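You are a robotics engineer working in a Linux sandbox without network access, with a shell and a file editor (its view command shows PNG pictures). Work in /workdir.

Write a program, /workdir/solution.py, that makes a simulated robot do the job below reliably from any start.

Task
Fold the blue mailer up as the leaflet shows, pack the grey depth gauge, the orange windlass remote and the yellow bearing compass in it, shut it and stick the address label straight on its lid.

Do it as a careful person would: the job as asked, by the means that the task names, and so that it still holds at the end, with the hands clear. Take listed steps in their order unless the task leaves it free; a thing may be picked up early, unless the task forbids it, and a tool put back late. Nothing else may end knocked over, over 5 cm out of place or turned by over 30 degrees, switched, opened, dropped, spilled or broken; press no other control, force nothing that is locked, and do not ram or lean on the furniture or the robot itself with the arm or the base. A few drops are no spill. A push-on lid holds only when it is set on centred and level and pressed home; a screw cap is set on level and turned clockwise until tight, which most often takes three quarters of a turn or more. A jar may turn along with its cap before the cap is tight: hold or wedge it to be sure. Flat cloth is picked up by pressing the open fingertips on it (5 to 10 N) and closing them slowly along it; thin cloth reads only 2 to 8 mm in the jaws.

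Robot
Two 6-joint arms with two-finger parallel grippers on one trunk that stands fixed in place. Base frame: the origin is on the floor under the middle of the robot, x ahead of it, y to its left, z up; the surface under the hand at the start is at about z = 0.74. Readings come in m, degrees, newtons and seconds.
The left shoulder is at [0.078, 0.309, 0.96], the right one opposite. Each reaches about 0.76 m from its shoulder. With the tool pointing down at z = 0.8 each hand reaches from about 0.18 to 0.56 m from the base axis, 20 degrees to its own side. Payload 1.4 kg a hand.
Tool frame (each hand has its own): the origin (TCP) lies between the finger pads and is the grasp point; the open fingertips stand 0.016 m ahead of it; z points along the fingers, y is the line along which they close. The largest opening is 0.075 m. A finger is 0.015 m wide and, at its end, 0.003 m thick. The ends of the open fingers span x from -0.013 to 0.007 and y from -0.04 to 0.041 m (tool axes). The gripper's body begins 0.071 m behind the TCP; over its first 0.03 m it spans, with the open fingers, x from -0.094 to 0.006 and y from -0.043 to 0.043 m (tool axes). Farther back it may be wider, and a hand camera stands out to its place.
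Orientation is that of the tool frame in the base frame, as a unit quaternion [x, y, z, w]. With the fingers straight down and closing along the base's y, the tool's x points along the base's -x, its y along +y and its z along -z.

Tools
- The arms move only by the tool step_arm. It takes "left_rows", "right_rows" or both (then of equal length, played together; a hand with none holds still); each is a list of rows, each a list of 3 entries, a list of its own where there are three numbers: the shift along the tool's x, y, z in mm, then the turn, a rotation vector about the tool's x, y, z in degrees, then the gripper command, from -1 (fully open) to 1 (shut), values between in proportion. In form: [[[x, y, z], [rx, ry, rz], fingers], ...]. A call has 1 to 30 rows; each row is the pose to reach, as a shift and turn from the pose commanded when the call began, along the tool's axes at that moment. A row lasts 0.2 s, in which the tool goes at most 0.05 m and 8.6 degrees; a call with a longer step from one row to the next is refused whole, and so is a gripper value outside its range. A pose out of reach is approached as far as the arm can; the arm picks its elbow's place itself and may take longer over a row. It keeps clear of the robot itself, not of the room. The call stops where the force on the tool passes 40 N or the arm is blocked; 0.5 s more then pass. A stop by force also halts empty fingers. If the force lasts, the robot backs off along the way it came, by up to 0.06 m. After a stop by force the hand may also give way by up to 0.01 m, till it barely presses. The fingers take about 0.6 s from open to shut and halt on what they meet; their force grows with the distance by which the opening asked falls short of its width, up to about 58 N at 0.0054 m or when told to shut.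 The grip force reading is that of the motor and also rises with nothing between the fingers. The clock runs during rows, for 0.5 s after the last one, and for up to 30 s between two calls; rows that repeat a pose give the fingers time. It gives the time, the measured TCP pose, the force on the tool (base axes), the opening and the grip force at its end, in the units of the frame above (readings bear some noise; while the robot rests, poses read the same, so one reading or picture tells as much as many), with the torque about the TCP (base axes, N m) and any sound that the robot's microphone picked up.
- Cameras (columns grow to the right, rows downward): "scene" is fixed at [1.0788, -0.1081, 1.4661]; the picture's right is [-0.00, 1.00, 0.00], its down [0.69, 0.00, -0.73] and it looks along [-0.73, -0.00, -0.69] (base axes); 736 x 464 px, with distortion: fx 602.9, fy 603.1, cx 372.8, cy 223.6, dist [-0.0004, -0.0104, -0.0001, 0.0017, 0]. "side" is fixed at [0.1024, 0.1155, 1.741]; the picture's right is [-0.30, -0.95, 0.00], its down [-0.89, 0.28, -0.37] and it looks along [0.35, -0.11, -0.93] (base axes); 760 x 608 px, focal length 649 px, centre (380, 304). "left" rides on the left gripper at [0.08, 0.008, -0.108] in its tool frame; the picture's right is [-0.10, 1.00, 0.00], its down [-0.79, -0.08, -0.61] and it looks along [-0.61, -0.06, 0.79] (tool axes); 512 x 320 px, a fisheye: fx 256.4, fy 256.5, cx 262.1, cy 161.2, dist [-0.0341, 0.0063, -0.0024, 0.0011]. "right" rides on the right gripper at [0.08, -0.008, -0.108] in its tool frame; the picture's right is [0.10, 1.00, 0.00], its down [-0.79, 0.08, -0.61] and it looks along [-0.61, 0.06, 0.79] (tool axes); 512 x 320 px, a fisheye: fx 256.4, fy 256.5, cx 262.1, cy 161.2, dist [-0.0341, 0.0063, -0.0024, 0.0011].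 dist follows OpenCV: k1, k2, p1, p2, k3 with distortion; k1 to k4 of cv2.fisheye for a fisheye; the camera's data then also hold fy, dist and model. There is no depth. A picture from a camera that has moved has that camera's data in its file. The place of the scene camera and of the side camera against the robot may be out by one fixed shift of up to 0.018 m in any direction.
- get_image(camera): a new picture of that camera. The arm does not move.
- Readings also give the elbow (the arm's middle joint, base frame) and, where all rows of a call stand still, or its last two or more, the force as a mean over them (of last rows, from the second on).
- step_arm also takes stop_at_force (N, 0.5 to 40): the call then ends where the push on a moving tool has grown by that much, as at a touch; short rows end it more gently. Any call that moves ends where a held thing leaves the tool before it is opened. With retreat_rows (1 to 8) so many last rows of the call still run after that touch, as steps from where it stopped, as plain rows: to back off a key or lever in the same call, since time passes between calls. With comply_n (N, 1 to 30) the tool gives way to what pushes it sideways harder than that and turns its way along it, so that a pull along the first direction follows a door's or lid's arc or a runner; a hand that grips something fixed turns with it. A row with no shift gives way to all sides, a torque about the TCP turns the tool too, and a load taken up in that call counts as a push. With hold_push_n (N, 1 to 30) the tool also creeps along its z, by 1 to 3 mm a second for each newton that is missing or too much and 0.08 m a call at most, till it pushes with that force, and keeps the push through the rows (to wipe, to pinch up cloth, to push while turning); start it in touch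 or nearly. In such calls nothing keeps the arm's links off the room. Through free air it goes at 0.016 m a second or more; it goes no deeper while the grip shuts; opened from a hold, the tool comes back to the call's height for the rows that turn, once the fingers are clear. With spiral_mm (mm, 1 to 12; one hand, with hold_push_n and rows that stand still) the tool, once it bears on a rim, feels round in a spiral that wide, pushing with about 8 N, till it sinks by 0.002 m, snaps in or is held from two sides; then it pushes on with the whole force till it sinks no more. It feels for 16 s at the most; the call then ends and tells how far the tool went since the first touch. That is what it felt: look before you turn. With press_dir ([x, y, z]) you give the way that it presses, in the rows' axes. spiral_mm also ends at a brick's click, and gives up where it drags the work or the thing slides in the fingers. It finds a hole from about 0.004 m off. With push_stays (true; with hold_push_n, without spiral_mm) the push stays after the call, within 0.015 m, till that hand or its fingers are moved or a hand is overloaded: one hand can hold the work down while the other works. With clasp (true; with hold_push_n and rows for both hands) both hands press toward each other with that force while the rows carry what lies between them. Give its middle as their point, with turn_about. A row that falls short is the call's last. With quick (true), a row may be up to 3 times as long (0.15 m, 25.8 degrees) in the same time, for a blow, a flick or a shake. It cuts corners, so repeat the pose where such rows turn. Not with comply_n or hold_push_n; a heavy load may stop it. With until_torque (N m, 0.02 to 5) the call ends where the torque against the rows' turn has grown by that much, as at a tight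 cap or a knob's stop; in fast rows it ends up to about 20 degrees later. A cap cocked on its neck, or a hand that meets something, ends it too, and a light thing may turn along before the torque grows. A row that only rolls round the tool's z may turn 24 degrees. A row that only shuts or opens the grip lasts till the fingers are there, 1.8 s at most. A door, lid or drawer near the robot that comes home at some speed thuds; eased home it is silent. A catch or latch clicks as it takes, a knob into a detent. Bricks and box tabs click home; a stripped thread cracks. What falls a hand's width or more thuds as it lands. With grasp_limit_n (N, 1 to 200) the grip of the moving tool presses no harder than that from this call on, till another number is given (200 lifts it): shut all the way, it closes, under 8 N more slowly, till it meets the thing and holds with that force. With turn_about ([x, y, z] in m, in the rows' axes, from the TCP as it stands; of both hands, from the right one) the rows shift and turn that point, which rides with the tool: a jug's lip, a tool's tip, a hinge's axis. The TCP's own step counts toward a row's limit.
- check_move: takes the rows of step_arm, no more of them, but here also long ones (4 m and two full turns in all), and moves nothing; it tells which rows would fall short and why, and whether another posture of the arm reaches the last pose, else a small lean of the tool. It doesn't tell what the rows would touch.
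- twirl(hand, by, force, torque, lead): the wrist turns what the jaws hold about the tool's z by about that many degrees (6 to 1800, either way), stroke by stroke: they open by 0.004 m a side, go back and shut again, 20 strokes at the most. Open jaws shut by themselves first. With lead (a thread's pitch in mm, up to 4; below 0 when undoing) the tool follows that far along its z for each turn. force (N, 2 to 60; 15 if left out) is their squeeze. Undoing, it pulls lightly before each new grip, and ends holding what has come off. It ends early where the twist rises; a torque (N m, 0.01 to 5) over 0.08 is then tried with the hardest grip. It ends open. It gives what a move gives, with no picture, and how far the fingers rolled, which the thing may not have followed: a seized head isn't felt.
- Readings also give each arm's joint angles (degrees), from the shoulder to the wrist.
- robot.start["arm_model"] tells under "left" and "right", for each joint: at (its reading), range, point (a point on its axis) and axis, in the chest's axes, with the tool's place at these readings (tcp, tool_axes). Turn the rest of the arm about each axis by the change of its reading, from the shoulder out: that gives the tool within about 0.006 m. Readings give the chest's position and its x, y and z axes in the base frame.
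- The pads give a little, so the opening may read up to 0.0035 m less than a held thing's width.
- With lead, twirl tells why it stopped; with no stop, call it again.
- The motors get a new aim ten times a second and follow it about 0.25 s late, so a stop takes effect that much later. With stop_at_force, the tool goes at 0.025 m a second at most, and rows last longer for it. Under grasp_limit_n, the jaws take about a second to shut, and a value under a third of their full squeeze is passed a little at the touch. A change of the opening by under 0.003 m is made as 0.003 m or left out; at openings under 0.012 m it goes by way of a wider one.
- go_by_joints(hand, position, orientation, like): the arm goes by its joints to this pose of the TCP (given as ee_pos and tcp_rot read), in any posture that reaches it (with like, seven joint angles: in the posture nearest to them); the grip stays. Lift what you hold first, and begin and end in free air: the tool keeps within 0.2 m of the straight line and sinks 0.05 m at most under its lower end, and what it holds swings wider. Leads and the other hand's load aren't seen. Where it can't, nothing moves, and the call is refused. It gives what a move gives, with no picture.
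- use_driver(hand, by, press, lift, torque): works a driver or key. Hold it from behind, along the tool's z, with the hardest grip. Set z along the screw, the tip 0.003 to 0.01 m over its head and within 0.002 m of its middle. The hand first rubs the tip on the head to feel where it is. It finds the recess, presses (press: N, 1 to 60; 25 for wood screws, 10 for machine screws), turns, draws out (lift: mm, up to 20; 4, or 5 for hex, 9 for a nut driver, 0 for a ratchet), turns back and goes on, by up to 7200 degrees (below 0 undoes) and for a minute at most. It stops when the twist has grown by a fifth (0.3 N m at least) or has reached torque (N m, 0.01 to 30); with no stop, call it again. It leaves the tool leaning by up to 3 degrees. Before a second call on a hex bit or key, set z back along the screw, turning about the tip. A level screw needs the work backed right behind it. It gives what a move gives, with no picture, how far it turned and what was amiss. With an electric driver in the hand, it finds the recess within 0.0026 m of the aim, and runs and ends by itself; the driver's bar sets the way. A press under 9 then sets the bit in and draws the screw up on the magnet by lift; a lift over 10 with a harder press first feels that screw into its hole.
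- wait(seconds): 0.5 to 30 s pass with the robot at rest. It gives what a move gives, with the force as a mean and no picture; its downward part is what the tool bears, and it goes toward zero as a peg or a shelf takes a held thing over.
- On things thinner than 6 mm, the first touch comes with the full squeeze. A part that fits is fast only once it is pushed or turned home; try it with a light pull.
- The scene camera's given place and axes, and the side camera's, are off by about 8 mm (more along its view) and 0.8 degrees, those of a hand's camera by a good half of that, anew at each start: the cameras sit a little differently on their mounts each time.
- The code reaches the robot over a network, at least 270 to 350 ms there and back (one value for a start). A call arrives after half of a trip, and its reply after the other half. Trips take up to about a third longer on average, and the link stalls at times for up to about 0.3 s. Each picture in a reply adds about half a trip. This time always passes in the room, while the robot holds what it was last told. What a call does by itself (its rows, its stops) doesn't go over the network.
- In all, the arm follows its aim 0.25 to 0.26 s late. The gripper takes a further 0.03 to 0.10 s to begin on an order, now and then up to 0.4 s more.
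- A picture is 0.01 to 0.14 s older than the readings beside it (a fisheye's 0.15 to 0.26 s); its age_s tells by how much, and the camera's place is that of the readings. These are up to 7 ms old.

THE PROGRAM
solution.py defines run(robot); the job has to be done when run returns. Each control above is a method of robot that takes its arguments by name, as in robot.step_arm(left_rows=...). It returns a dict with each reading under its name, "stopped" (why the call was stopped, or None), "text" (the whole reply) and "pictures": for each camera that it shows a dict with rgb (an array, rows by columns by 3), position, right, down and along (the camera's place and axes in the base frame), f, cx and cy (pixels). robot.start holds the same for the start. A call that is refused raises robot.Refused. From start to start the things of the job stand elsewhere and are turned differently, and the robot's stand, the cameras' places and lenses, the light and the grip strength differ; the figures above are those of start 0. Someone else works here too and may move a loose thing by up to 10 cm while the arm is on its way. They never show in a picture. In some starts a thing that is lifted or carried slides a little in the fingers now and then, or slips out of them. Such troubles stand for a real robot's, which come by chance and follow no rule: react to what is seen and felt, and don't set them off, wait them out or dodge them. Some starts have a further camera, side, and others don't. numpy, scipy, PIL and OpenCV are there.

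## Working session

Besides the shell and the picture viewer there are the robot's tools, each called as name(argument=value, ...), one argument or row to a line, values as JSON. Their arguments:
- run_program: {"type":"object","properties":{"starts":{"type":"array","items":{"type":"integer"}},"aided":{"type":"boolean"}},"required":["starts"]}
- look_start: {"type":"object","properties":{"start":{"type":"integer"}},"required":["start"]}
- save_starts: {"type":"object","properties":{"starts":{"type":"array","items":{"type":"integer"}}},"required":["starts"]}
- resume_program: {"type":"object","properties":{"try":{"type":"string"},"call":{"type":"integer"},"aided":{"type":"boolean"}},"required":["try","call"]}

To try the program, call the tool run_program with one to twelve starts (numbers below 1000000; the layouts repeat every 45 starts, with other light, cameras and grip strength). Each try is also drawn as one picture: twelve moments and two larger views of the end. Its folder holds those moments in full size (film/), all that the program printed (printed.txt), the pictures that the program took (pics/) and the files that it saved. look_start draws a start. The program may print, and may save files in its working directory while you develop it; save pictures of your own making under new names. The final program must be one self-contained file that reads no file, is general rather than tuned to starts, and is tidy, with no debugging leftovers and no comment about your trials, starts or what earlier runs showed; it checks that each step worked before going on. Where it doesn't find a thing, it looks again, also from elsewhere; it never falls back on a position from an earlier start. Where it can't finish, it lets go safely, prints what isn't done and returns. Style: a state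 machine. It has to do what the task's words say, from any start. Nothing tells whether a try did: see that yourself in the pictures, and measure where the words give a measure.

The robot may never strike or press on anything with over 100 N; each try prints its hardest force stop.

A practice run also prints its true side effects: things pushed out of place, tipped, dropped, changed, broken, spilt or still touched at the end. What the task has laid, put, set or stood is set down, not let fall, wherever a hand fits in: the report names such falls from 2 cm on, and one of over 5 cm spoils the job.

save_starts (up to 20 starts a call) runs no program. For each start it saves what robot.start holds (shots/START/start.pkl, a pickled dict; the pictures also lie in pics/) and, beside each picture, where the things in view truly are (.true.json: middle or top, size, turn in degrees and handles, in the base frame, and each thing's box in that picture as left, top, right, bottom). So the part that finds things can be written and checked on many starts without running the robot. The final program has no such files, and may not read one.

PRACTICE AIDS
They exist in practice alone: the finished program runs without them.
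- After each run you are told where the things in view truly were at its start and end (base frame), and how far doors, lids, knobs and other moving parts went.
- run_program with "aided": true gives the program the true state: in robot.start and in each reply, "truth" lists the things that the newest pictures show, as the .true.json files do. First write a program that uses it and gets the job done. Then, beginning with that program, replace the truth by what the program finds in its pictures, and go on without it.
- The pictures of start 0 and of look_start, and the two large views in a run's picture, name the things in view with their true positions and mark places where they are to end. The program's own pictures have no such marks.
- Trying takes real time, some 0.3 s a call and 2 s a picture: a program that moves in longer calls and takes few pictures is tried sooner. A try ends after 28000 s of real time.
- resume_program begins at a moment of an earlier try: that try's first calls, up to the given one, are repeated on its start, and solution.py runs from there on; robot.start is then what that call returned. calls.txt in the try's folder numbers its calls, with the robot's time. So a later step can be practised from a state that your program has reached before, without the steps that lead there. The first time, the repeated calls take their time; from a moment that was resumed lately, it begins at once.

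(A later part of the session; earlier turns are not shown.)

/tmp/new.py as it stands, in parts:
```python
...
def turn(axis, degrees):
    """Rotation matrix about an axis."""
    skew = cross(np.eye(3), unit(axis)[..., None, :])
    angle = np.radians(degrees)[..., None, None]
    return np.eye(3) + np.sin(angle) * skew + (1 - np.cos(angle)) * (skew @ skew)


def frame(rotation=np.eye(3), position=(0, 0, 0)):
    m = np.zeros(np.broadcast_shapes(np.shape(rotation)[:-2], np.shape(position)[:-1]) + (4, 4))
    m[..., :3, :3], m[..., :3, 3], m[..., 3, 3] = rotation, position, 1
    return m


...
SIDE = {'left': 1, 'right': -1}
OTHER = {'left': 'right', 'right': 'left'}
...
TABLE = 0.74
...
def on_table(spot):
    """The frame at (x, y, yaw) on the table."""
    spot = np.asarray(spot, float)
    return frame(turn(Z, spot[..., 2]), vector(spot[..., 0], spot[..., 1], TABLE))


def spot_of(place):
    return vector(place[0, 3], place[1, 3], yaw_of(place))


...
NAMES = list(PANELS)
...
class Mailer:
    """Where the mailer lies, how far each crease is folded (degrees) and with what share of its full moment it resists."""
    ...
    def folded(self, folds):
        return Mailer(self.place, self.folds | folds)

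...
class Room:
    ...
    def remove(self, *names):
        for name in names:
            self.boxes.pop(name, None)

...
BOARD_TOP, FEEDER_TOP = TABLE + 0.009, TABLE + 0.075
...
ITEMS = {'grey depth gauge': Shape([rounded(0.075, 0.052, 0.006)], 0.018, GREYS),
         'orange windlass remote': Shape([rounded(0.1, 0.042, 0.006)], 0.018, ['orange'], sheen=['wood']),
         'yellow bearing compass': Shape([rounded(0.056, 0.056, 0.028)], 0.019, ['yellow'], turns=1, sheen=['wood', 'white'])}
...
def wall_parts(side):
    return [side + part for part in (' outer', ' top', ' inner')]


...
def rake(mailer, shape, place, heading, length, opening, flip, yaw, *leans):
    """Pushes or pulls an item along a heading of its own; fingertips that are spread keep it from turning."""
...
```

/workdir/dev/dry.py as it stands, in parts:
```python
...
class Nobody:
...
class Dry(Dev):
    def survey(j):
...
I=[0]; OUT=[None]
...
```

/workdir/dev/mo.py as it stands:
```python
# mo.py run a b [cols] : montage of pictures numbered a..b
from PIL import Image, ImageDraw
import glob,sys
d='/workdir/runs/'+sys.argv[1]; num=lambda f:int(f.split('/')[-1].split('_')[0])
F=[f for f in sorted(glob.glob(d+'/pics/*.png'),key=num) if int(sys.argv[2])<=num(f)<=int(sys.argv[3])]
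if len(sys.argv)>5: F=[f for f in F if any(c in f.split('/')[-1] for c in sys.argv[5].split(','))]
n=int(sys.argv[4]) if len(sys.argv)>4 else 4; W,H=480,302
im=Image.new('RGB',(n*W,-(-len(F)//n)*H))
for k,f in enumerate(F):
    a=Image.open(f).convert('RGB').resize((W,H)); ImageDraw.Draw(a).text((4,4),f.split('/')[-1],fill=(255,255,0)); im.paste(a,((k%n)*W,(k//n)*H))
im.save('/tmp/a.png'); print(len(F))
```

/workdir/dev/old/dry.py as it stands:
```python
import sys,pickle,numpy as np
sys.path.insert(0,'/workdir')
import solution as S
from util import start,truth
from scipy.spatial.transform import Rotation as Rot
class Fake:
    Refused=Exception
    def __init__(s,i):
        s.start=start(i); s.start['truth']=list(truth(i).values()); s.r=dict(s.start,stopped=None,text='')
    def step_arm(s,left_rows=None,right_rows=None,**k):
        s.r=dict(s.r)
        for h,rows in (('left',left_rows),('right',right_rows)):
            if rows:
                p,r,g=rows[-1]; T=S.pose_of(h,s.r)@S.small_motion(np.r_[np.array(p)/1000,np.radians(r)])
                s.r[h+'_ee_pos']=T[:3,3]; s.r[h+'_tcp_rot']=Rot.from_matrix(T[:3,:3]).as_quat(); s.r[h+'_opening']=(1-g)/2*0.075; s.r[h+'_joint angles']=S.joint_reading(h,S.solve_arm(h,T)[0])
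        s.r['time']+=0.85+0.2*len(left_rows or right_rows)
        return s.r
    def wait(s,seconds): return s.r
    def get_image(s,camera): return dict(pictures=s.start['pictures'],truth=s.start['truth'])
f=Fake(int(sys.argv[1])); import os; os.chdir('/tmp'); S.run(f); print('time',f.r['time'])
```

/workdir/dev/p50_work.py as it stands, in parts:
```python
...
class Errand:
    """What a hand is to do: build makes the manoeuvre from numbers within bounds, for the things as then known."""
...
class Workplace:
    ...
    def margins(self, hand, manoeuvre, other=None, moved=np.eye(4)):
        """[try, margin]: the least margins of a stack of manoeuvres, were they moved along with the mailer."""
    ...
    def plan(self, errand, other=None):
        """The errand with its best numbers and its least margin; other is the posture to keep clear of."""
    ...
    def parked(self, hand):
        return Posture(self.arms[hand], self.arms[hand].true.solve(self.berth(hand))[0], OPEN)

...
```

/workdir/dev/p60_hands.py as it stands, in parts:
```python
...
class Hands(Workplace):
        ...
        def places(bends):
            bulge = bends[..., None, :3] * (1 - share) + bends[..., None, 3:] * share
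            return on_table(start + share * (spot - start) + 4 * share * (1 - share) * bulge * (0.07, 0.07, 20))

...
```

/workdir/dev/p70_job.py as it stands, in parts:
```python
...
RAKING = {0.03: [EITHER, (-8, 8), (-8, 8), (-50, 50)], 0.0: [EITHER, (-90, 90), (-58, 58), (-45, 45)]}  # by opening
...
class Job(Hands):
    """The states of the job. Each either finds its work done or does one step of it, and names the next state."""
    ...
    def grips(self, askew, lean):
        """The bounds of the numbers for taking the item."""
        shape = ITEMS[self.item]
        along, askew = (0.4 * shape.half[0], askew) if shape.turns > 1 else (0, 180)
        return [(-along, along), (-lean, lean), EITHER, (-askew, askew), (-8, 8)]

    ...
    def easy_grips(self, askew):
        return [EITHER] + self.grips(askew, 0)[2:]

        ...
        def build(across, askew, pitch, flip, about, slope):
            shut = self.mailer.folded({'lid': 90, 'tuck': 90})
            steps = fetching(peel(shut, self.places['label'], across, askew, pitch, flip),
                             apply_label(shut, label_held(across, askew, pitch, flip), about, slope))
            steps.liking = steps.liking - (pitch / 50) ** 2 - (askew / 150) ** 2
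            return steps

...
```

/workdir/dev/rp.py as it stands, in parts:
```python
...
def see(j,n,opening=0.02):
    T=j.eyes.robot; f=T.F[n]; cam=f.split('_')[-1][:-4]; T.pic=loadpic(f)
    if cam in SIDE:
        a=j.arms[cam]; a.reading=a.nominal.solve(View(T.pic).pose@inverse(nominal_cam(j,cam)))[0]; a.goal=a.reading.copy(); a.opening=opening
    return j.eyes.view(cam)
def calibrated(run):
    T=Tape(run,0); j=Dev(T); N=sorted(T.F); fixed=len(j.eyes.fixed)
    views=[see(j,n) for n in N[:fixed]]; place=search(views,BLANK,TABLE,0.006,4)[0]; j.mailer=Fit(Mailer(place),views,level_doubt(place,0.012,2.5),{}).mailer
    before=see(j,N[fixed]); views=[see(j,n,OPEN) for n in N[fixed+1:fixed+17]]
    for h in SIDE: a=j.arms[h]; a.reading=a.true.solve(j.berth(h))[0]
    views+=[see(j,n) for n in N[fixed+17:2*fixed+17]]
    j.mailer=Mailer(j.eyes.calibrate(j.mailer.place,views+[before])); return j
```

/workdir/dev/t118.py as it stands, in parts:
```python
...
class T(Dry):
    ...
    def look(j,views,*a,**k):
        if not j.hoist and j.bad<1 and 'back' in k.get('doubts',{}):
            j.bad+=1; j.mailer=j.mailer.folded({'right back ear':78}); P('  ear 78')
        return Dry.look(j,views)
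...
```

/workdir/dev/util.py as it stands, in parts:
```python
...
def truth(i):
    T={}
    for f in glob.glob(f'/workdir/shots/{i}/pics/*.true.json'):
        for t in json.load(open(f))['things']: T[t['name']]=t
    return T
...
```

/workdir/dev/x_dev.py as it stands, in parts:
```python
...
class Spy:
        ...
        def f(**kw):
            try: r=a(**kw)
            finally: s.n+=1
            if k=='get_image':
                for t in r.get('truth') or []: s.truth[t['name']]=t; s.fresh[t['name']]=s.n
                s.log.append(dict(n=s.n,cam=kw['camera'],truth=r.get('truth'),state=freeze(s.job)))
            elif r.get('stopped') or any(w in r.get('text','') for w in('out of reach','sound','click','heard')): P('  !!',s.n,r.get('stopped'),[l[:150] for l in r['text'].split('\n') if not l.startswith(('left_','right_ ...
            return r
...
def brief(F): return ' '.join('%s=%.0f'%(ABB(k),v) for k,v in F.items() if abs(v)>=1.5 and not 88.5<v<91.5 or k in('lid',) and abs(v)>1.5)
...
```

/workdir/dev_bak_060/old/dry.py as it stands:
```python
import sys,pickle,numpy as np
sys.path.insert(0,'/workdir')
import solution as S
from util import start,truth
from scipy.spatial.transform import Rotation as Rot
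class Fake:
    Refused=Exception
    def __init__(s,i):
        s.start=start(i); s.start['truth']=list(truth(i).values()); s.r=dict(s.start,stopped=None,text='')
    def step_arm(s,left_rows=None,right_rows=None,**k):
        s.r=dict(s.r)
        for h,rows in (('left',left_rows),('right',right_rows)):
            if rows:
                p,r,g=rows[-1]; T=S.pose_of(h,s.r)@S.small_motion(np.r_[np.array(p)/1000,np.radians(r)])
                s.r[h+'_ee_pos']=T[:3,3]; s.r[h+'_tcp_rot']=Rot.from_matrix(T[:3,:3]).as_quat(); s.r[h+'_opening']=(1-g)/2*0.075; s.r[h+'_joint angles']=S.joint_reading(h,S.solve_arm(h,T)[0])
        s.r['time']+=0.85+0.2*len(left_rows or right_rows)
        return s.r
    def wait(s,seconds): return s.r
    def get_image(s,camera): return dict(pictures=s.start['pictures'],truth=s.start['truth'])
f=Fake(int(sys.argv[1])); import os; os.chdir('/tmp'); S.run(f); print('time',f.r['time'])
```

```bash
cd /workdir/dev; cat p15_body.py | head -40; cat > t120.py <<'E'
# reach of items in odd places, offline
import sys; case=sys.argv[1]; sys.argv=sys.argv[:1]
from dry import *
i={'g':36,'c':39}[case]; I[0]=i; OUT[0]=sys.stdout
nb=Nobody(i); nb.n=0; j=Dry(nb); nb.job=j; Dry.survey(j); B=j.places['board']; print('board',spot_of(B),'leaflet',spot_of(j.places['leaflet']))
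j.mailer=Mailer(on_table((.37,min(B[1,3]-.25,0),0)),{n:90. for n in NAMES[1:] if 'wing' not in n and n not in('lid','tuck')}|{'front':88,'back':88.5,'left top':80,'right top':80,'left inner':100,'right inner':100}); j.locked=list(SIDE)
for n in ITEMS: print(n,spot_of(j.places[n])); j.room.remove(n)
names=list(ITEMS)
if case=='g': name=j.item=names[0]; spots=[spot_of(j.places[name]),(.698,.148,-110)]; z=BOARD_TOP
else: name=j.item=names[2]; spots=[(.138,.075,0),(.16,.075,0),(.18,.075,0),(.2,.075,0)]; z=TABLE
j.packed=[n for n in names if n!=name]
def show(e):
    p=j.plan(e,j.parked(OTHER[e.hand])); print('  ',e.hand,np.round(p.numbers,3),np.round(j.margins(e.hand,e.build(*p.numbers[:,None]),j.parked(OTHER[e.hand]))[0],2),flush=True)
for s in spots:
    place=j.places[name]=frame(turn(Z,s[2]),(s[0],s[1],z)); print(s)
    for h in ('left',) if case=='g' else SIDE:
        show(Errand(h,functools.partial(j.taking_easily,place),j.easy_grips(18)))
        show(Errand(h,functools.partial(j.taking,place),j.grips(28,45)))
        show(Errand(h,functools.partial(j.taking,place),j.grips(28,62)[:-1]+[(-25,25)]))
    for heading in range(0,360,45):
        r=[]
        for opening,bounds in RAKING.items():
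            r.append(round(j.plan(Errand('left',functools.partial(lambda *p:rake(j.mailer,ITEMS[name],place,*p),heading,0.06,opening),bounds),j.parked('right')).margin,2))
        print('   rake',heading,(heading+s[2]+180)%360-180,r,flush=True)
E
export OMP_NUM_THREADS=1 OPENBLAS_NUM_THREADS=1; (timeout 200 python3 t120.py g > /tmp/g.txt 2>&1 &) ; timeout 200 python3 t120.py c > /tmp/c.txt 2>&1; cat /tmp/g.txt /tmp/c.txt
```

```text
# ---------------------------------------------------------------- the robot's shape, as balls (x, y, z, radius)

def row_of_balls(a, b, radius, count):
    return [(*p, radius) for p in np.linspace(a, b, count)]


def finger_balls():
    """One finger in the tool frame, its inner face at y = 0."""
    balls = []
    for z, half in ((0.014, 0.002), (0.009, 0.0022), (0.002, 0.0026), (-0.007, 0.0032), (-0.018, 0.0045),
                    (-0.03, 0.007), (-0.044, 0.01), (-0.058, 0.012)):
        heel = -0.006 - (0.016 - z) if z > -0.04 else -0.075 if z > -0.05 else -0.094
        balls += row_of_balls((0.007 - half, half, z), (heel + 1.4 * half, half, z), half,
                              2 + int((0.007 - heel) / 0.022))
    return np.array(balls)


FINGER = finger_balls()
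PALM = np.array(
    [(x, y, -0.083, 0.014) for x in (-0.082, -0.056, -0.032, -0.006) for y in (-0.031, 0, 0.031)]
    + row_of_balls((-0.044, 0, -0.105), (-0.044, 0, -0.175), 0.032, 4)
    + [(-0.083, 0, -0.102, 0.018), (0.088, 0, -0.117, 0.022)]
    + row_of_balls((0, 0, -0.125), (0.06, 0, -0.118), 0.01, 4))
SHUT_HAND = np.vstack([FINGER, FINGER * (1, -1, 1, 1), PALM])
JAW = np.r_[np.ones(len(FINGER)), -np.ones(len(FINGER)), np.zeros(len(PALM))]
ARM = ((1, np.array(row_of_balls((0, 0, 0), (0, 0, UPPER_ARM), 0.045, 6))),
       (2, np.array(row_of_balls((0.04, 0, 0.055), (0.21, 0, 0.06), 0.042, 5) + [(0.245, 0, 0.06, 0.048)]
                    + [ball for s in (-1, 1) for ball in ((0.025, 0.043 * s, 0.047, 0.045), (0, 0.025 * s, 0, 0.045))])),
       (3, np.array([(0.074, 0, 0.06, 0.04), (0.035, 0, 0.05, 0.036)])))
HAND = len(SHUT_HAND)
BASE = np.array([(0.0325, 0, 0.83), (0.1325, 0.43, 0.035)])
TRUNK = np.array([(0, 0, 1.2), (0.105, 0.345, 0.4)])


def moved_balls(m, balls):
    centres = balls[..., :3] @ np.swapaxes(m[..., :3, :3], -1, -2) + m[..., None, :3, 3]
    return np.concatenate([centres, np.broadcast_to(balls[..., 3:], centres.shape[:-1] + (1,))], -1)

edge 0.27
board [ 0.597  0.127 -6.851] leaflet [ 0.786 -0.208  0.   ]
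grey depth gauge [   0.683    0.116 -100.   ]
orange windlass remote [  0.593   0.127 -93.   ]
yellow bearing compass [  0.509   0.138 -97.   ]
[   0.683    0.116 -100.   ]
   left [-0.729  0.377 18.     8.   ] [-2.62  2.    2.   -2.62  1.69  2.    1.98]
   left [ 0.009 27.833 -0.836 28.     8.   ] [-1.21  2.    2.   -1.2   2.    2.    1.09]
   left [  0.01  -59.888  -0.863 -28.     12.188] [-1.2   2.    2.   -1.2  -0.95  2.    1.09]
Traceback (most recent call last):
  File "/workdir/dev/t120.py", line 23, in <module>
    r.append(round(j.plan(Errand('left',functools.partial(lambda *p:rake(j.mailer,ITEMS[name],place,*p),heading,0.06,opening),bounds),j.parked('right')).margin,2))
                   ~~~~~~^^^^^^^^^^^^^^^^^^^^^^^^^^^^^^^^^^^^^^^^^^^^^^^^^^^^^^^^^^^^^^^^^^^^^^^^^^^^^^^^^^^^^^^^^^^^^^^^^^^^^^^^^^^^^^^^^^^^^^^^^^^^^^^
  File "/workdir/dev/x_dev.py", line 67, in plan
    if 'rake_item' in (sys._getframe(1).f_code.co_name,sys._getframe(2).f_code.co_name): P('  rake %.1f'%r.margin,np.round(errand.build.args,3).tolist(),r.numbers.round(3).tolist(),s.margins(r.hand,r.build(*r.numbers[:,None]))[0].round(1))
                                                       ~~~~~~~~~~~~~^^^
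ValueError: call stack is not deep enough
edge 0.12
board [ 0.421  0.13  -4.131] leaflet [ 0.634 -0.204  0.   ]
grey depth gauge [  0.509   0.122 -98.   ]
orange windlass remote [  0.419   0.129 -91.   ]
yellow bearing compass [  0.334   0.136 -95.   ]
(0.138, 0.075, 0)
   left [ -0.505   0.94  -72.325  -2.114] [-0.52 -4.98  2.   -5.5   1.03  2.    2.4 ]
   left [ 0.    45.     0.624 -6.523  4.789] [ 1.54 -1.08  2.   -1.27 -0.78 -0.64  2.4 ]
   left [   0.      47.508   -0.385 -170.254    4.415] [ 2.89 -0.94  2.   -1.04 -1.13  2.    2.4 ]
   right [-0.557 -0.829 -0.535 -4.756] [-0.55 -3.87  2.   -4.67  0.59  2.    2.4 ]
   right [  0.     45.     -0.96  173.017  -4.788] [ 2.14 -1.15  2.   -1.27 -0.78  2.    2.4 ]
   right [ 0.    47.036  0.118 -8.43   5.099] [ 2.14 -1.06  2.   -1.13 -1.11  2.    2.4 ]
Traceback (most recent call last):
  File "/workdir/dev/t120.py", line 23, in <module>
    r.append(round(j.plan(Errand('left',functools.partial(lambda *p:rake(j.mailer,ITEMS[name],place,*p),heading,0.06,opening),bounds),j.parked('right')).margin,2))
                   ~~~~~~^^^^^^^^^^^^^^^^^^^^^^^^^^^^^^^^^^^^^^^^^^^^^^^^^^^^^^^^^^^^^^^^^^^^^^^^^^^^^^^^^^^^^^^^^^^^^^^^^^^^^^^^^^^^^^^^^^^^^^^^^^^^^^^
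  File "/workdir/dev/x_dev.py", line 67, in plan
    if 'rake_item' in (sys._getframe(1).f_code.co_name,sys._getframe(2).f_code.co_name): P('  rake %.1f'%r.margin,np.round(errand.build.args,3).tolist(),r.numbers.round(3).tolist(),s.margins(r.hand,r.build(*r.numbers[:,None]))[0].round(1))
                                                       ~~~~~~~~~~~~~^^^
ValueError: call stack is not deep enough
```

```bash
cd /workdir; awk '$2>1950 && $2<2450' runs/082_start126/calls.txt | awk '{printf "%s:%s%s ", $1,$2,($4=="get_image"?"P":($4=="wait"?"W":""))}'
```

```text
861:1950.7 862:1951.0P 863:1985.6 864:1986.8 865:1987.1P 866:1987.6P 867:1989.2 868:1990.2 869:1991.3 870:1992.4 871:1994.8 872:1997.1 873:1998.1 874:1999.4 875:2000.7 876:2002.0 877:2003.4 878:2004.7 879:2006.0 880:2007.1 881:2008.2 882:2009.2 883:2011.7 884:2012.0P 885:2012.5P 886:2022.1 887:2025.9 888:2026.3P 889:2026.9P 890:2027.7P 891:2028.2P 892:2032.2 893:2035.9 894:2036.3P 895:2051.8 896:2058.6 897:2059.6 898:2060.7 899:2061.7 900:2062.1P 901:2062.6P 902:2064.1 903:2065.2 904:2066.2 905:2068.7 906:2069.8 907:2071.1 908:2072.2 909:2073.4 910:2075.7 911:2077.5 912:2077.8P 913:2113.5 914:2117.9 915:2118.2P 916:2118.8P 917:2119.6P 918:2120.1P 919:2126.2 920:2126.6P 921:2160.4 922:2164.2 923:2164.4P 924:2165.0P 925:2165.7P 926:2166.2P 927:2171.7 928:2172.0P 929:2209.3 930:2210.6 931:2211.0P 932:2211.5P 933:2213.0 934:2214.2 935:2215.2 936:2216.4 937:2218.9 938:2221.2 939:2222.3 940:2223.3 941:2224.4 942:2225.4 943:2226.4 944:2227.5 945:2228.6 946:2229.6 947:2230.7 948:2231.8 949:2234.4 950:2234.8P 951:2235.2P 952:2246.5 953:2249.4 954:2255.7 955:2256.0P 956:2256.6P 957:2257.3P 958:2257.8P 959:2265.6 960:2267.8 961:2268.3P 962:2305.3 963:2307.2 964:2308.3 965:2309.4 966:2310.4 967:2310.8P 968:2311.3P 969:2312.8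 970:2315.2 971:2317.6 972:2318.7 973:2319.8 974:2321.1 975:2322.3 976:2323.6 977:2324.8 978:2326.1 979:2327.2 980:2328.2 981:2329.2 982:2331.8 983:2332.1P 984:2332.7P 985:2344.3 986:2347.3 987:2354.6 988:2357.3 989:2357.7P 990:2358.2P 991:2359.0P 992:2359.5P 993:2365.4 994:2365.8P 995:2399.5 996:2401.8 997:2402.2P 998:2402.8P 999:2403.6P 1000:2404.1P 1001:2406.7 1002:2410.3 1003:2410.7P 1004:2447.7 1005:2449.6 
```

```bash
cd /workdir/dev; python3 mo.py 082_start126 950 1036 4 left; sed -n 55,75p x_dev.py
```

```text
16
def tr(j,n):
    t=j.motion.robot.truth.get({'label':'address label'}.get(n,n))
    return '%s yaw %.0f tilt %.0f'%(t['centre'],t['yaw'],t['tilt']) if t else '-'
def sp(p): return '(%.3f %.3f %.0f)'%tuple(p)
class Dev(Job):
    def choose(s,options,hold=None):
        t=time.process_time(); r=super().choose(options,hold)
        P('  choose %.1f'%r[0],r[1].hand[0],r[1].numbers.round(3).tolist(),s.margins(r[1].hand,r[1].build(*r[1].numbers[:,None]))[0].round(1) if r[0]<.7 else '',*(('help %.1f'%r[2].margin,r[2].numbers.round(2).tolist()) if r[2] else ()),'%.0fs'%(time.process_time()-t)); return r
    def station(s,errands):
        t=time.process_time(); r=super().station(errands); P('  station %.1f'%r[0],sp(r[1]),errands[0].hand[0],'%.0fs'%(time.process_time()-t)); return r
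    def plan(s,errand,other=None):
        r=super().plan(errand,other)
        if 'rake_item' in (sys._getframe(1).f_code.co_name,sys._getframe(2).f_code.co_name): P('  rake %.1f'%r.margin,np.round(errand.build.args,3).tolist(),r.numbers.round(3).tolist(),s.margins(r.hand,r.build(*r.numbers[:,None]))[0].round(1))
        return r
    def find_things(s):
        r=super().find_things(); P('  edge %.3f'%s.room.edge,[round(t['centre'][0]-.41,3) for n,t in s.motion.robot.truth.items() if 'basket' in n]); return r
    def slide(s,spot):
        r=super().slide(spot); P('  slide',r,sp(spot),'->',sp(spot_of(s.mailer.place))); return r
    def look(s,views,*a,**k):
        f=super().look(views,*a,**k); R=k.get('ranges') or {}
        P('  ',s.motion.robot.n,'look',''.join(v.camera[0] for v in views),'q%.2f'%f.quality,sp(spot_of(s.mailer.place)),' '.join('%s=%.0f%s'%(ABB(n),f.mailer.folds[n],'' if f.shows(n) else '?') for n in R),'|',errs(s)); return f
```

View /tmp/a.png

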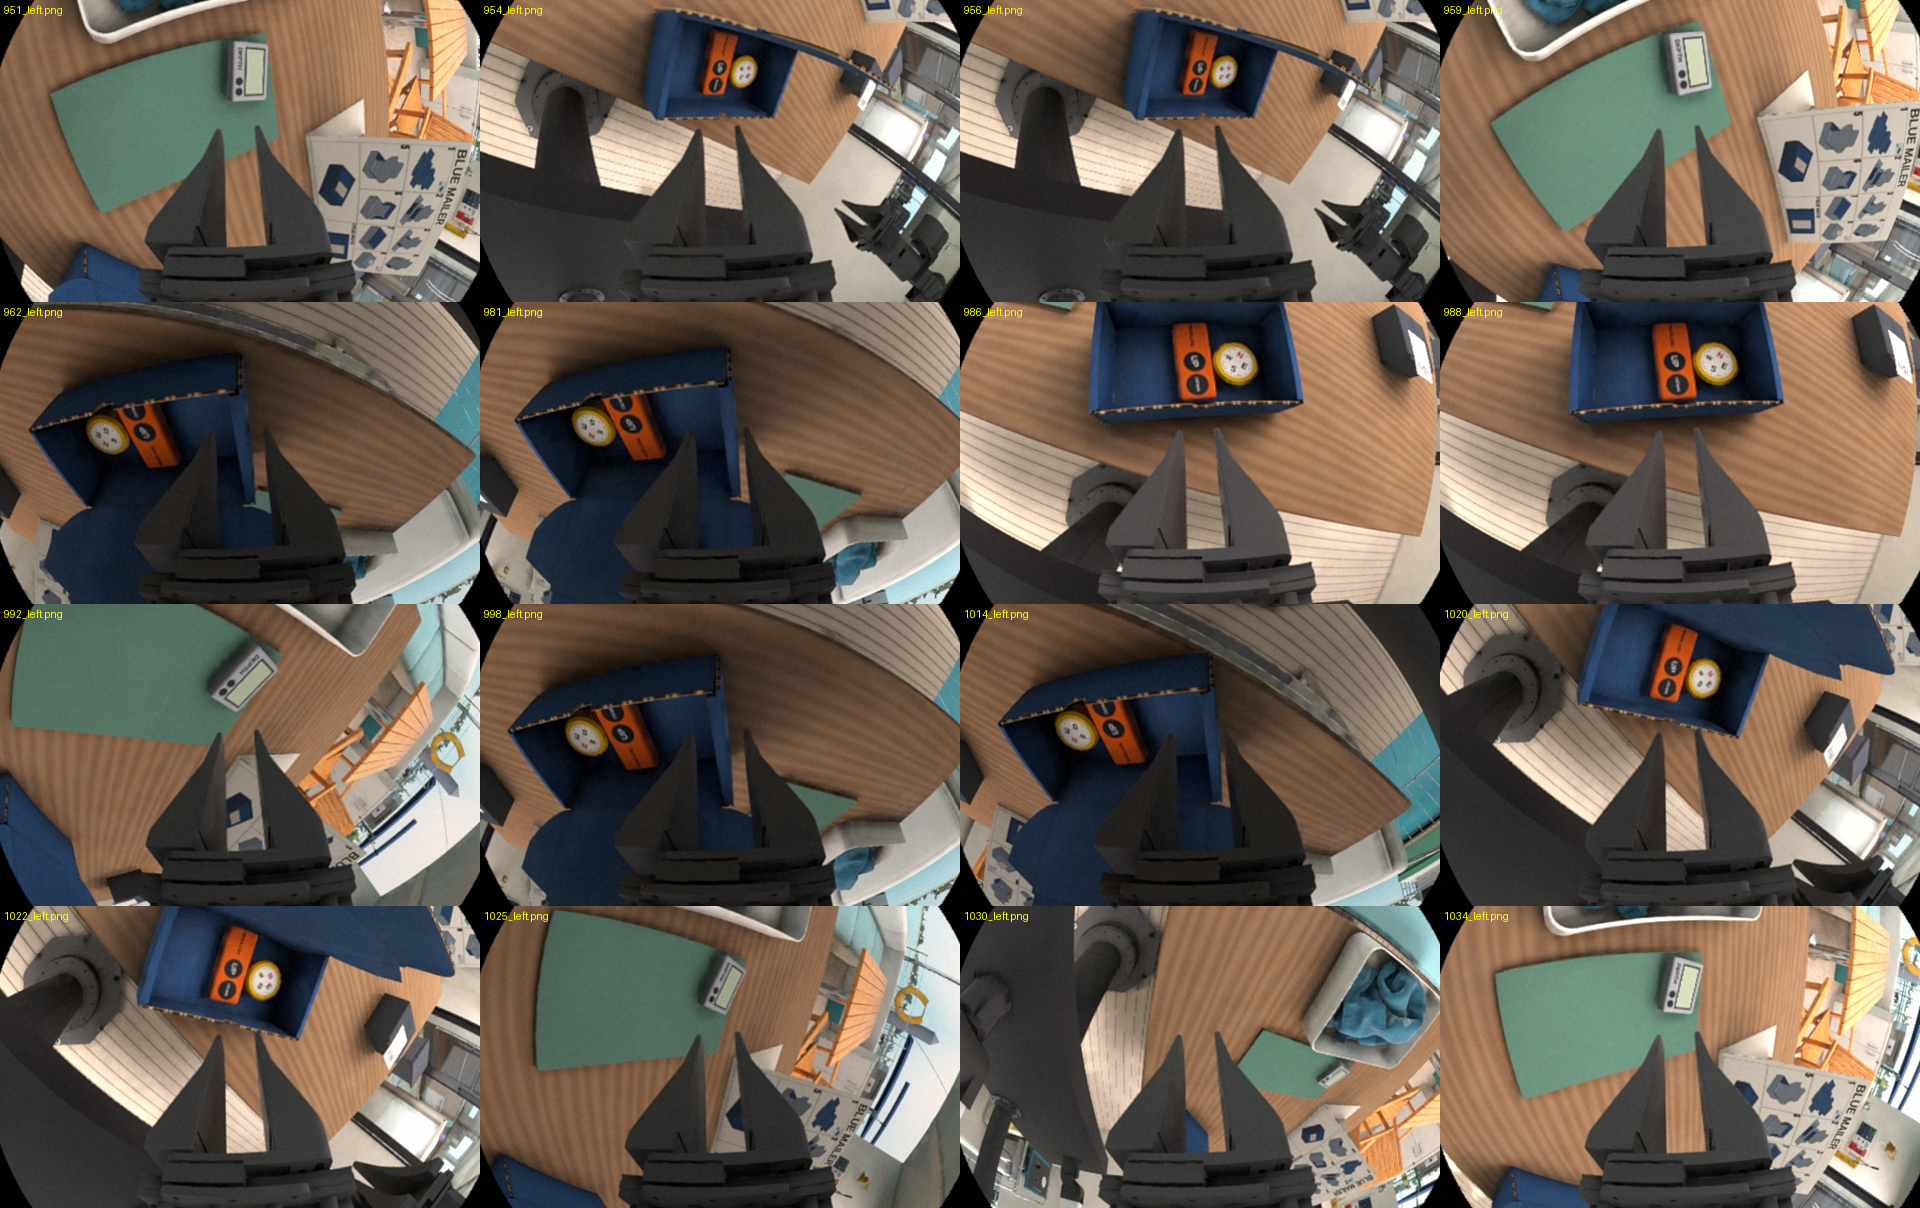

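```bash
cd /workdir/dev; cat > t121.py <<'E'
from rp import *
j=calibrated('082_start135')
base={'back':88,'front':87,'right front ear':87,'left front ear':87,'right back ear':88,'left back ear':88,'right inner':16}
j.mailer=Mailer(on_table((.383,-.133,-33)),base|{'left inner':15})
def go(ns,op,doubts,ranges={}):
    V=[see(j,n,op) for n in ns]; f=Job.look(j,V,.007,3,doubts,ranges); print(ns,round(f.quality,2),spot_of(j.mailer.place).round(3),brief(f.mailer.folds),flush=True); j.mailer=f.mailer
W=wall_parts('left')
go([496,497],0,{'left inner':5,'back':3,'lid':3})
j.mailer=j.mailer.folded({'left outer':45,'left inner':22})
go([507,508,510],.02,{'left top':5},{'left outer':(0,70),'left inner':(0,80)})
go([515,516],.048,{'left top':5,'left outer':3,'left inner':5})
j.mailer=j.mailer.folded({'left outer':50,'left top':35,'left inner':72})
for g in ([568,569,571,573],[611,612,614,617,619],[660,661,663]): go(g,.022,{n:8 for n in W})
E
export OMP_NUM_THREADS=1 OPENBLAS_NUM_THREADS=1; (timeout 400 python3 t121.py > /tmp/t121.txt 2>&1 &); cat p40_arm.py; python3 - <<'E'
from lib import *
for i in range(45):
    T=truth(i); print(i,[round(c,2) for c in T['grey depth gauge']['centre'][:2]],end='; ')
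E
```

```text
# ---------------------------------------------------------------- moving the arms

STIFFNESS = np.radians([80, 80, 80, 10, 10, 10.0])
FRICTION = np.array([0.16, 0.38, 0.25, 0.24, 0.26, 0.22])
SLACK = np.array([0.15, 0.15, 0.2, 0.25, 0.2, 0.25])
SAG = np.array([0, 0.05, 0.08, 0.45, 0.28, 0])
LINK_MASSES = np.array([0, 1.2, 0.98, 0.47, 0.36, 0.6])
LINK_CENTRES = np.array([(0, 0, 0), (0, 0, 0.13), (0.12, 0, 0.05), (0.06, 0, 0.05), (0.03, 0, 0), (0.08, 0, 0)])


class Setback(Exception):
    """A step did not go as it should."""


TROUBLES = (Setback, ValueError, cv2.error)  # the latter two come from fits to pictures that show too little


def gravity_torque(frames):
    borne = np.triu(np.ones((6, 6))) * LINK_MASSES
    centres = borne @ carry(frames[..., :6, :, :], LINK_CENTRES)
    twists = joint_twists(frames)
    return -9.81 * (twists[..., 2] * borne.sum(1) + (twists[..., 3:] * cross(centres, Z)).sum(-1))


class Step:
    """A true pose of the tool with its opening, and the force that the point `at` is to exert there.

    `card` is the mailer as it will then be, `touch` names the panels that the fingers may touch, and `told` is the
    opening asked for where it differs from the one expected. A step that is `loose` does not move with the mailer.
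    """

    loose = False

    def __init__(self, pose, opening, force=(0, 0, 0), at=None, card=None, touch=(), told=None, moment=(0, 0, 0)):
        self.pose, self.opening, self.force, self.moment = pose, opening, np.asarray(force, float), np.asarray(moment, float)
        self.at = carry(pose, (0, 0, TIP)) if at is None else at
        self.card, self.touch, self.told = card, touch, opening if told is None else told

    def boosted(self, factor):
        return Step(self.pose, self.opening, self.force * factor, self.at, self.card, self.touch, self.told, self.moment)

    def moved(self, m):
        m = np.eye(4) if self.loose else m
        return Step(m @ self.pose, self.opening, turned(m, self.force), carry(m, self.at), self.card, self.touch, self.told,
                    turned(m, self.moment))

    def yielding(self, frames):
        """How far each joint's aim has to lie beyond its place for the force."""
        return (joint_torques(frames, self.at, self.force) + (joint_twists(frames)[..., 3:] * self.moment[..., None, :]).sum(-1)) / STIFFNESS


class Arm:
    """One arm: what it was last told, and how its readings relate to where it truly is."""

    def __init__(self, hand, reading):
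        self.hand = hand
        self.nominal, self.true = Linkage(hand), Linkage(hand)
        self.read(reading)
        self.aim, self.grip = self.reading.copy(), self.opening
        self.errors = np.array([np.zeros(6), SAG])
        self.mount = np.eye(4)
        self.seen, self.trim, self.heading, self.load, self.bias = np.zeros((5, 6))
        self.goal, self.step, self.adrift = self.reading.copy(), None, False

    def read(self, reading):
        self.reading = self.nominal.solve(pose_of(self.hand, reading))[0]
        self.opening = reading[self.hand + '_opening']
        self.squeeze = reading[self.hand + '_grasp_force']
        self.force = np.array(reading[self.hand + '_ft_force'])

    def error(self, q):
        """How far the joints truly are from these readings: by a fixed amount, and by the weight on each."""
        return self.errors[0] + self.errors[1] * gravity_torque(self.nominal.frames(q)) + self.seen

    def joints_at(self, q):
        return q + self.error(q)

    def reading_at(self, joints):
        return joints - self.error(joints - self.errors[0])

    @property
    def joints(self):
        return self.joints_at(self.reading)

    @property
    def pose(self):
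        return self.true.tool(self.joints)

    @property
    def meant(self):
        """The true pose that the arm was last sent to."""
        return self.true.tool(self.joints_at(self.goal))

    def row(self, goal, load, opening):
        """The aim that brings the joints to goal against their friction and a load."""
        self.heading = np.where(abs(goal - self.goal) > 0.02, np.sign(goal - self.goal), self.heading)
        self.goal, self.load = goal, load
        return np.clip(goal + load + self.trim + FRICTION * self.heading, JOINT_LOW + 0.3, JOINT_HIGH - 0.3), opening

    def resync(self):
        self.aim, self.goal = self.reading.copy(), self.reading.copy()
        self.heading, self.load = np.zeros((2, 6))
        self.adrift = True


class Motion:
    """Plays steps on the robot and keeps both arms' state."""

    def __init__(self, robot):
        self.robot, self.reply, self.clicks = robot, robot.start, 0
        self.arms = {hand: Arm(hand, robot.start) for hand in SIDE}

    def order(self, tool, **arguments):
        try:
            self.reply = reply = getattr(self.robot, tool)(**arguments)
        except self.robot.Refused as refusal:
            for hand in SIDE:
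                if hand + '_rows' in arguments:
                    self.arms[hand].resync()
            raise Setback(f'a move was refused: {refusal}')
        self.clicks += sum(line.count('click') for line in reply['text'].splitlines() if line.startswith('heard'))
        for arm in self.arms.values():
            arm.read(reply)

    def wait(self, seconds):
        self.order('wait', seconds=seconds)

    def anchor(self, hand):
        """In free air: tells the robot outright where the arm is to be, so that both count their moves from there."""
        arm = self.arms[hand]
        arm.resync()
        pose = arm.nominal.tool(arm.aim)
        with contextlib.suppress(Setback):
            self.order('go_by_joints', hand=hand, position=pose[:3, 3].tolist(), like=self.reply[hand + '_joint angles'],
                       orientation=Rotation.from_matrix(pose[:3, :3]).as_quat().tolist())
            arm.trim, arm.adrift = np.zeros(6), False

    def rows_for(self, paths, speed, rate):
        """The rows for each hand, and for each row the number of the step that it leads to."""
        rows, numbers, shares = {hand: [] for hand in paths}, [], np.linspace(0, 1, 5)[:, None]
        for k in range(max(len(path) for path in paths.values())):
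            legs, count = {}, 1
            for hand, path in paths.items():
                arm, step = self.arms[hand], path[min(k, len(path) - 1)]
                joints = arm.true.solve(step.pose)[0]
                goal, load = arm.reading_at(joints), step.yielding(arm.true.frames(joints))
                arm.bias = arm.bias * load.any()
                load = load + arm.bias
                legs[hand] = (arm.goal, goal, arm.load, load, step.told)
                for extra, most, most_turn in ((0, speed, rate), (1, 0.035, 6.5)):
                    poses = arm.nominal.tool((arm.goal + extra * arm.load) * (1 - shares) + (goal + extra * load) * shares)
                    way, angle = 4 * np.max(apart(poses[:-1], poses[1:]), axis=1)
                    count = max(count, math.ceil(max(way / most, angle / most_turn) - 0.01))
            for hand, (a, b, load_a, load_b, opening) in legs.items():
                for t in np.arange(1, count + 1) / count:
                    rows[hand].append(self.arms[hand].row(a + t * (b - a), load_a + t * (load_b - load_a), opening))
            numbers += [k] * count
        return rows, numbers

    def play(self, paths, speed=0.03, rate=6.5, slips=0, **options):
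        """Goes through the steps of one or both hands.

        speed (m) and rate (degrees) are the most for one row; slips is how often a hold may be lost on the way.
        """
        rows, numbers = self.rows_for(paths, speed, rate)
        for k in range(0, len(numbers), 30):
            call = {}
            for hand, aims in rows.items():
                arm = self.arms[hand]
                back = inverse(arm.nominal.tool(arm.aim))
                moves = [(back @ arm.nominal.tool(q), opening) for q, opening in aims[k:k + 30]]
                call[hand + '_rows'] = [[(m[:3, 3] * 1000).tolist(), np.degrees(rotvec(m[:3, :3])).tolist(),
                                         float(np.clip(1 - 2 * opening / OPEN, -1, 1))] for m, opening in moves]
                arm.aim, arm.grip = aims[k:k + 30][-1]
            self.order('step_arm', **call, **options)
            if self.reply['stopped'] or 'out of reach' in self.reply['text']:
                holds = {hand: [arm.step] for hand, arm in self.arms.items() if hand not in paths and arm.load.any()}
                for hand in SIDE if self.reply['stopped'] else paths:
                    self.arms[hand].resync()
                slip = re.search(r'row (\d+).*left the tool', self.reply['stopped'] or '')
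                if slip and slips:
                    rest = {hand: path[min(numbers[k + int(slip[1]) - 1], len(path) - 1):] for hand, path in paths.items()}
                    return self.play(rest | holds, speed, rate, slips - 1, **options)
                raise Setback(self.reply['stopped'] or 'the arm fell short of a pose')
        for hand, path in paths.items():
            self.arms[hand].step = path[-1]

    def move(self, hand, steps, **options):
        self.play({hand: steps if isinstance(steps, list) else [steps]}, **options)

    def bear(self, hand, steps, boost=1.0, **options):
        """Goes through steps that push on something, with as much more or less force as it takes to keep up."""
        arm = self.arms[hand]
        for step in steps:
            self.move(hand, step.boosted(boost), **options)
            if size(step.force) > 0.5:
                torques = joint_torques(arm.true.frames(arm.joints), step.at, step.force)
                lack = torques @ (arm.goal - arm.reading) / (torques @ (torques / STIFFNESS))
                boost = float(np.clip(boost + 0.5 * lack, 0.3, 2.2))
        return boost

    def follow(self, paths, within=0.0015, **options):
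        """Goes through the steps one by one, and makes up for what the first hand lags behind them."""
        arm = self.arms[next(iter(paths))]
        for steps in zip(*paths.values()):
            for _ in range(3):
                self.play({name: [step] for name, step in zip(paths, steps)}, **options)
                if size(carry(arm.pose, (0, 0, TIP)) - carry(arm.meant, (0, 0, TIP))) < within:
                    break
                arm.bias = np.clip(arm.bias + 0.7 * (arm.goal - arm.reading), -3, 3)

    def settle(self, hands, within=0.0012):
        """In free air: takes up what the joints still lack of their goal."""
        for _ in range(3):
            paths = {}
            for hand in hands:
                arm = self.arms[hand]
                pose, (way, angle) = arm.meant, apart(arm.pose, arm.meant)
                lack = arm.goal - arm.reading
                if abs(lack).max() > 4:
                    arm.resync()
                    paths[hand] = [Step(pose, arm.grip)]
                elif way > within or angle > 0.6:
                    arm.trim = np.clip(arm.trim + 0.8 * lack, -2, 2)
                    arm.goal = np.where(abs(lack) > 0.08, arm.reading, arm.goal)
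                    paths[hand] = [Step(pose, arm.grip)]
            if not paths:
                return
            self.play(paths)
0 [0.57, 0.16]; 1 [0.62, 0.23]; 2 [0.53, 0.19]; 3 [0.56, 0.26]; 4 [0.69, 0.23]; 5 [0.62, 0.31]; 6 [0.51, 0.3]; 7 [0.61, 0.25]; 8 [0.54, 0.31]; 9 [0.56, 0.21]; 10 [0.61, 0.24]; 11 [0.69, 0.28]; 12 [0.63, 0.18]; 13 [0.66, 0.12]; 14 [0.63, 0.27]; 15 [0.41, 0.19]; 16 [0.54, 0.33]; 17 [0.67, 0.11]; 18 [0.53, 0.24]; 19 [0.53, 0.15]; 20 [0.59, 0.17]; 21 [0.51, 0.26]; 22 [0.51, 0.26]; 23 [0.54, 0.17]; 24 [0.51, 0.13]; 25 [0.52, 0.1]; 26 [0.62, 0.27]; 27 [0.58, 0.11]; 28 [0.57, 0.18]; 29 [0.57, 0.17]; 30 [0.62, 0.17]; 31 [0.46, 0.12]; 32 [0.63, 0.28]; 33 [0.67, 0.13]; 34 [0.5, 0.13]; 35 [0.42, 0.18]; 36 [0.68, 0.12]; 37 [0.6, 0.27]; 38 [0.57, 0.24]; 39 [0.51, 0.12]; 40 [0.52, 0.16]; 41 [0.56, 0.12]; 42 [0.53, 0.29]; 43 [0.53, 0.14]; 44 [0.68, 0.34]; 
```

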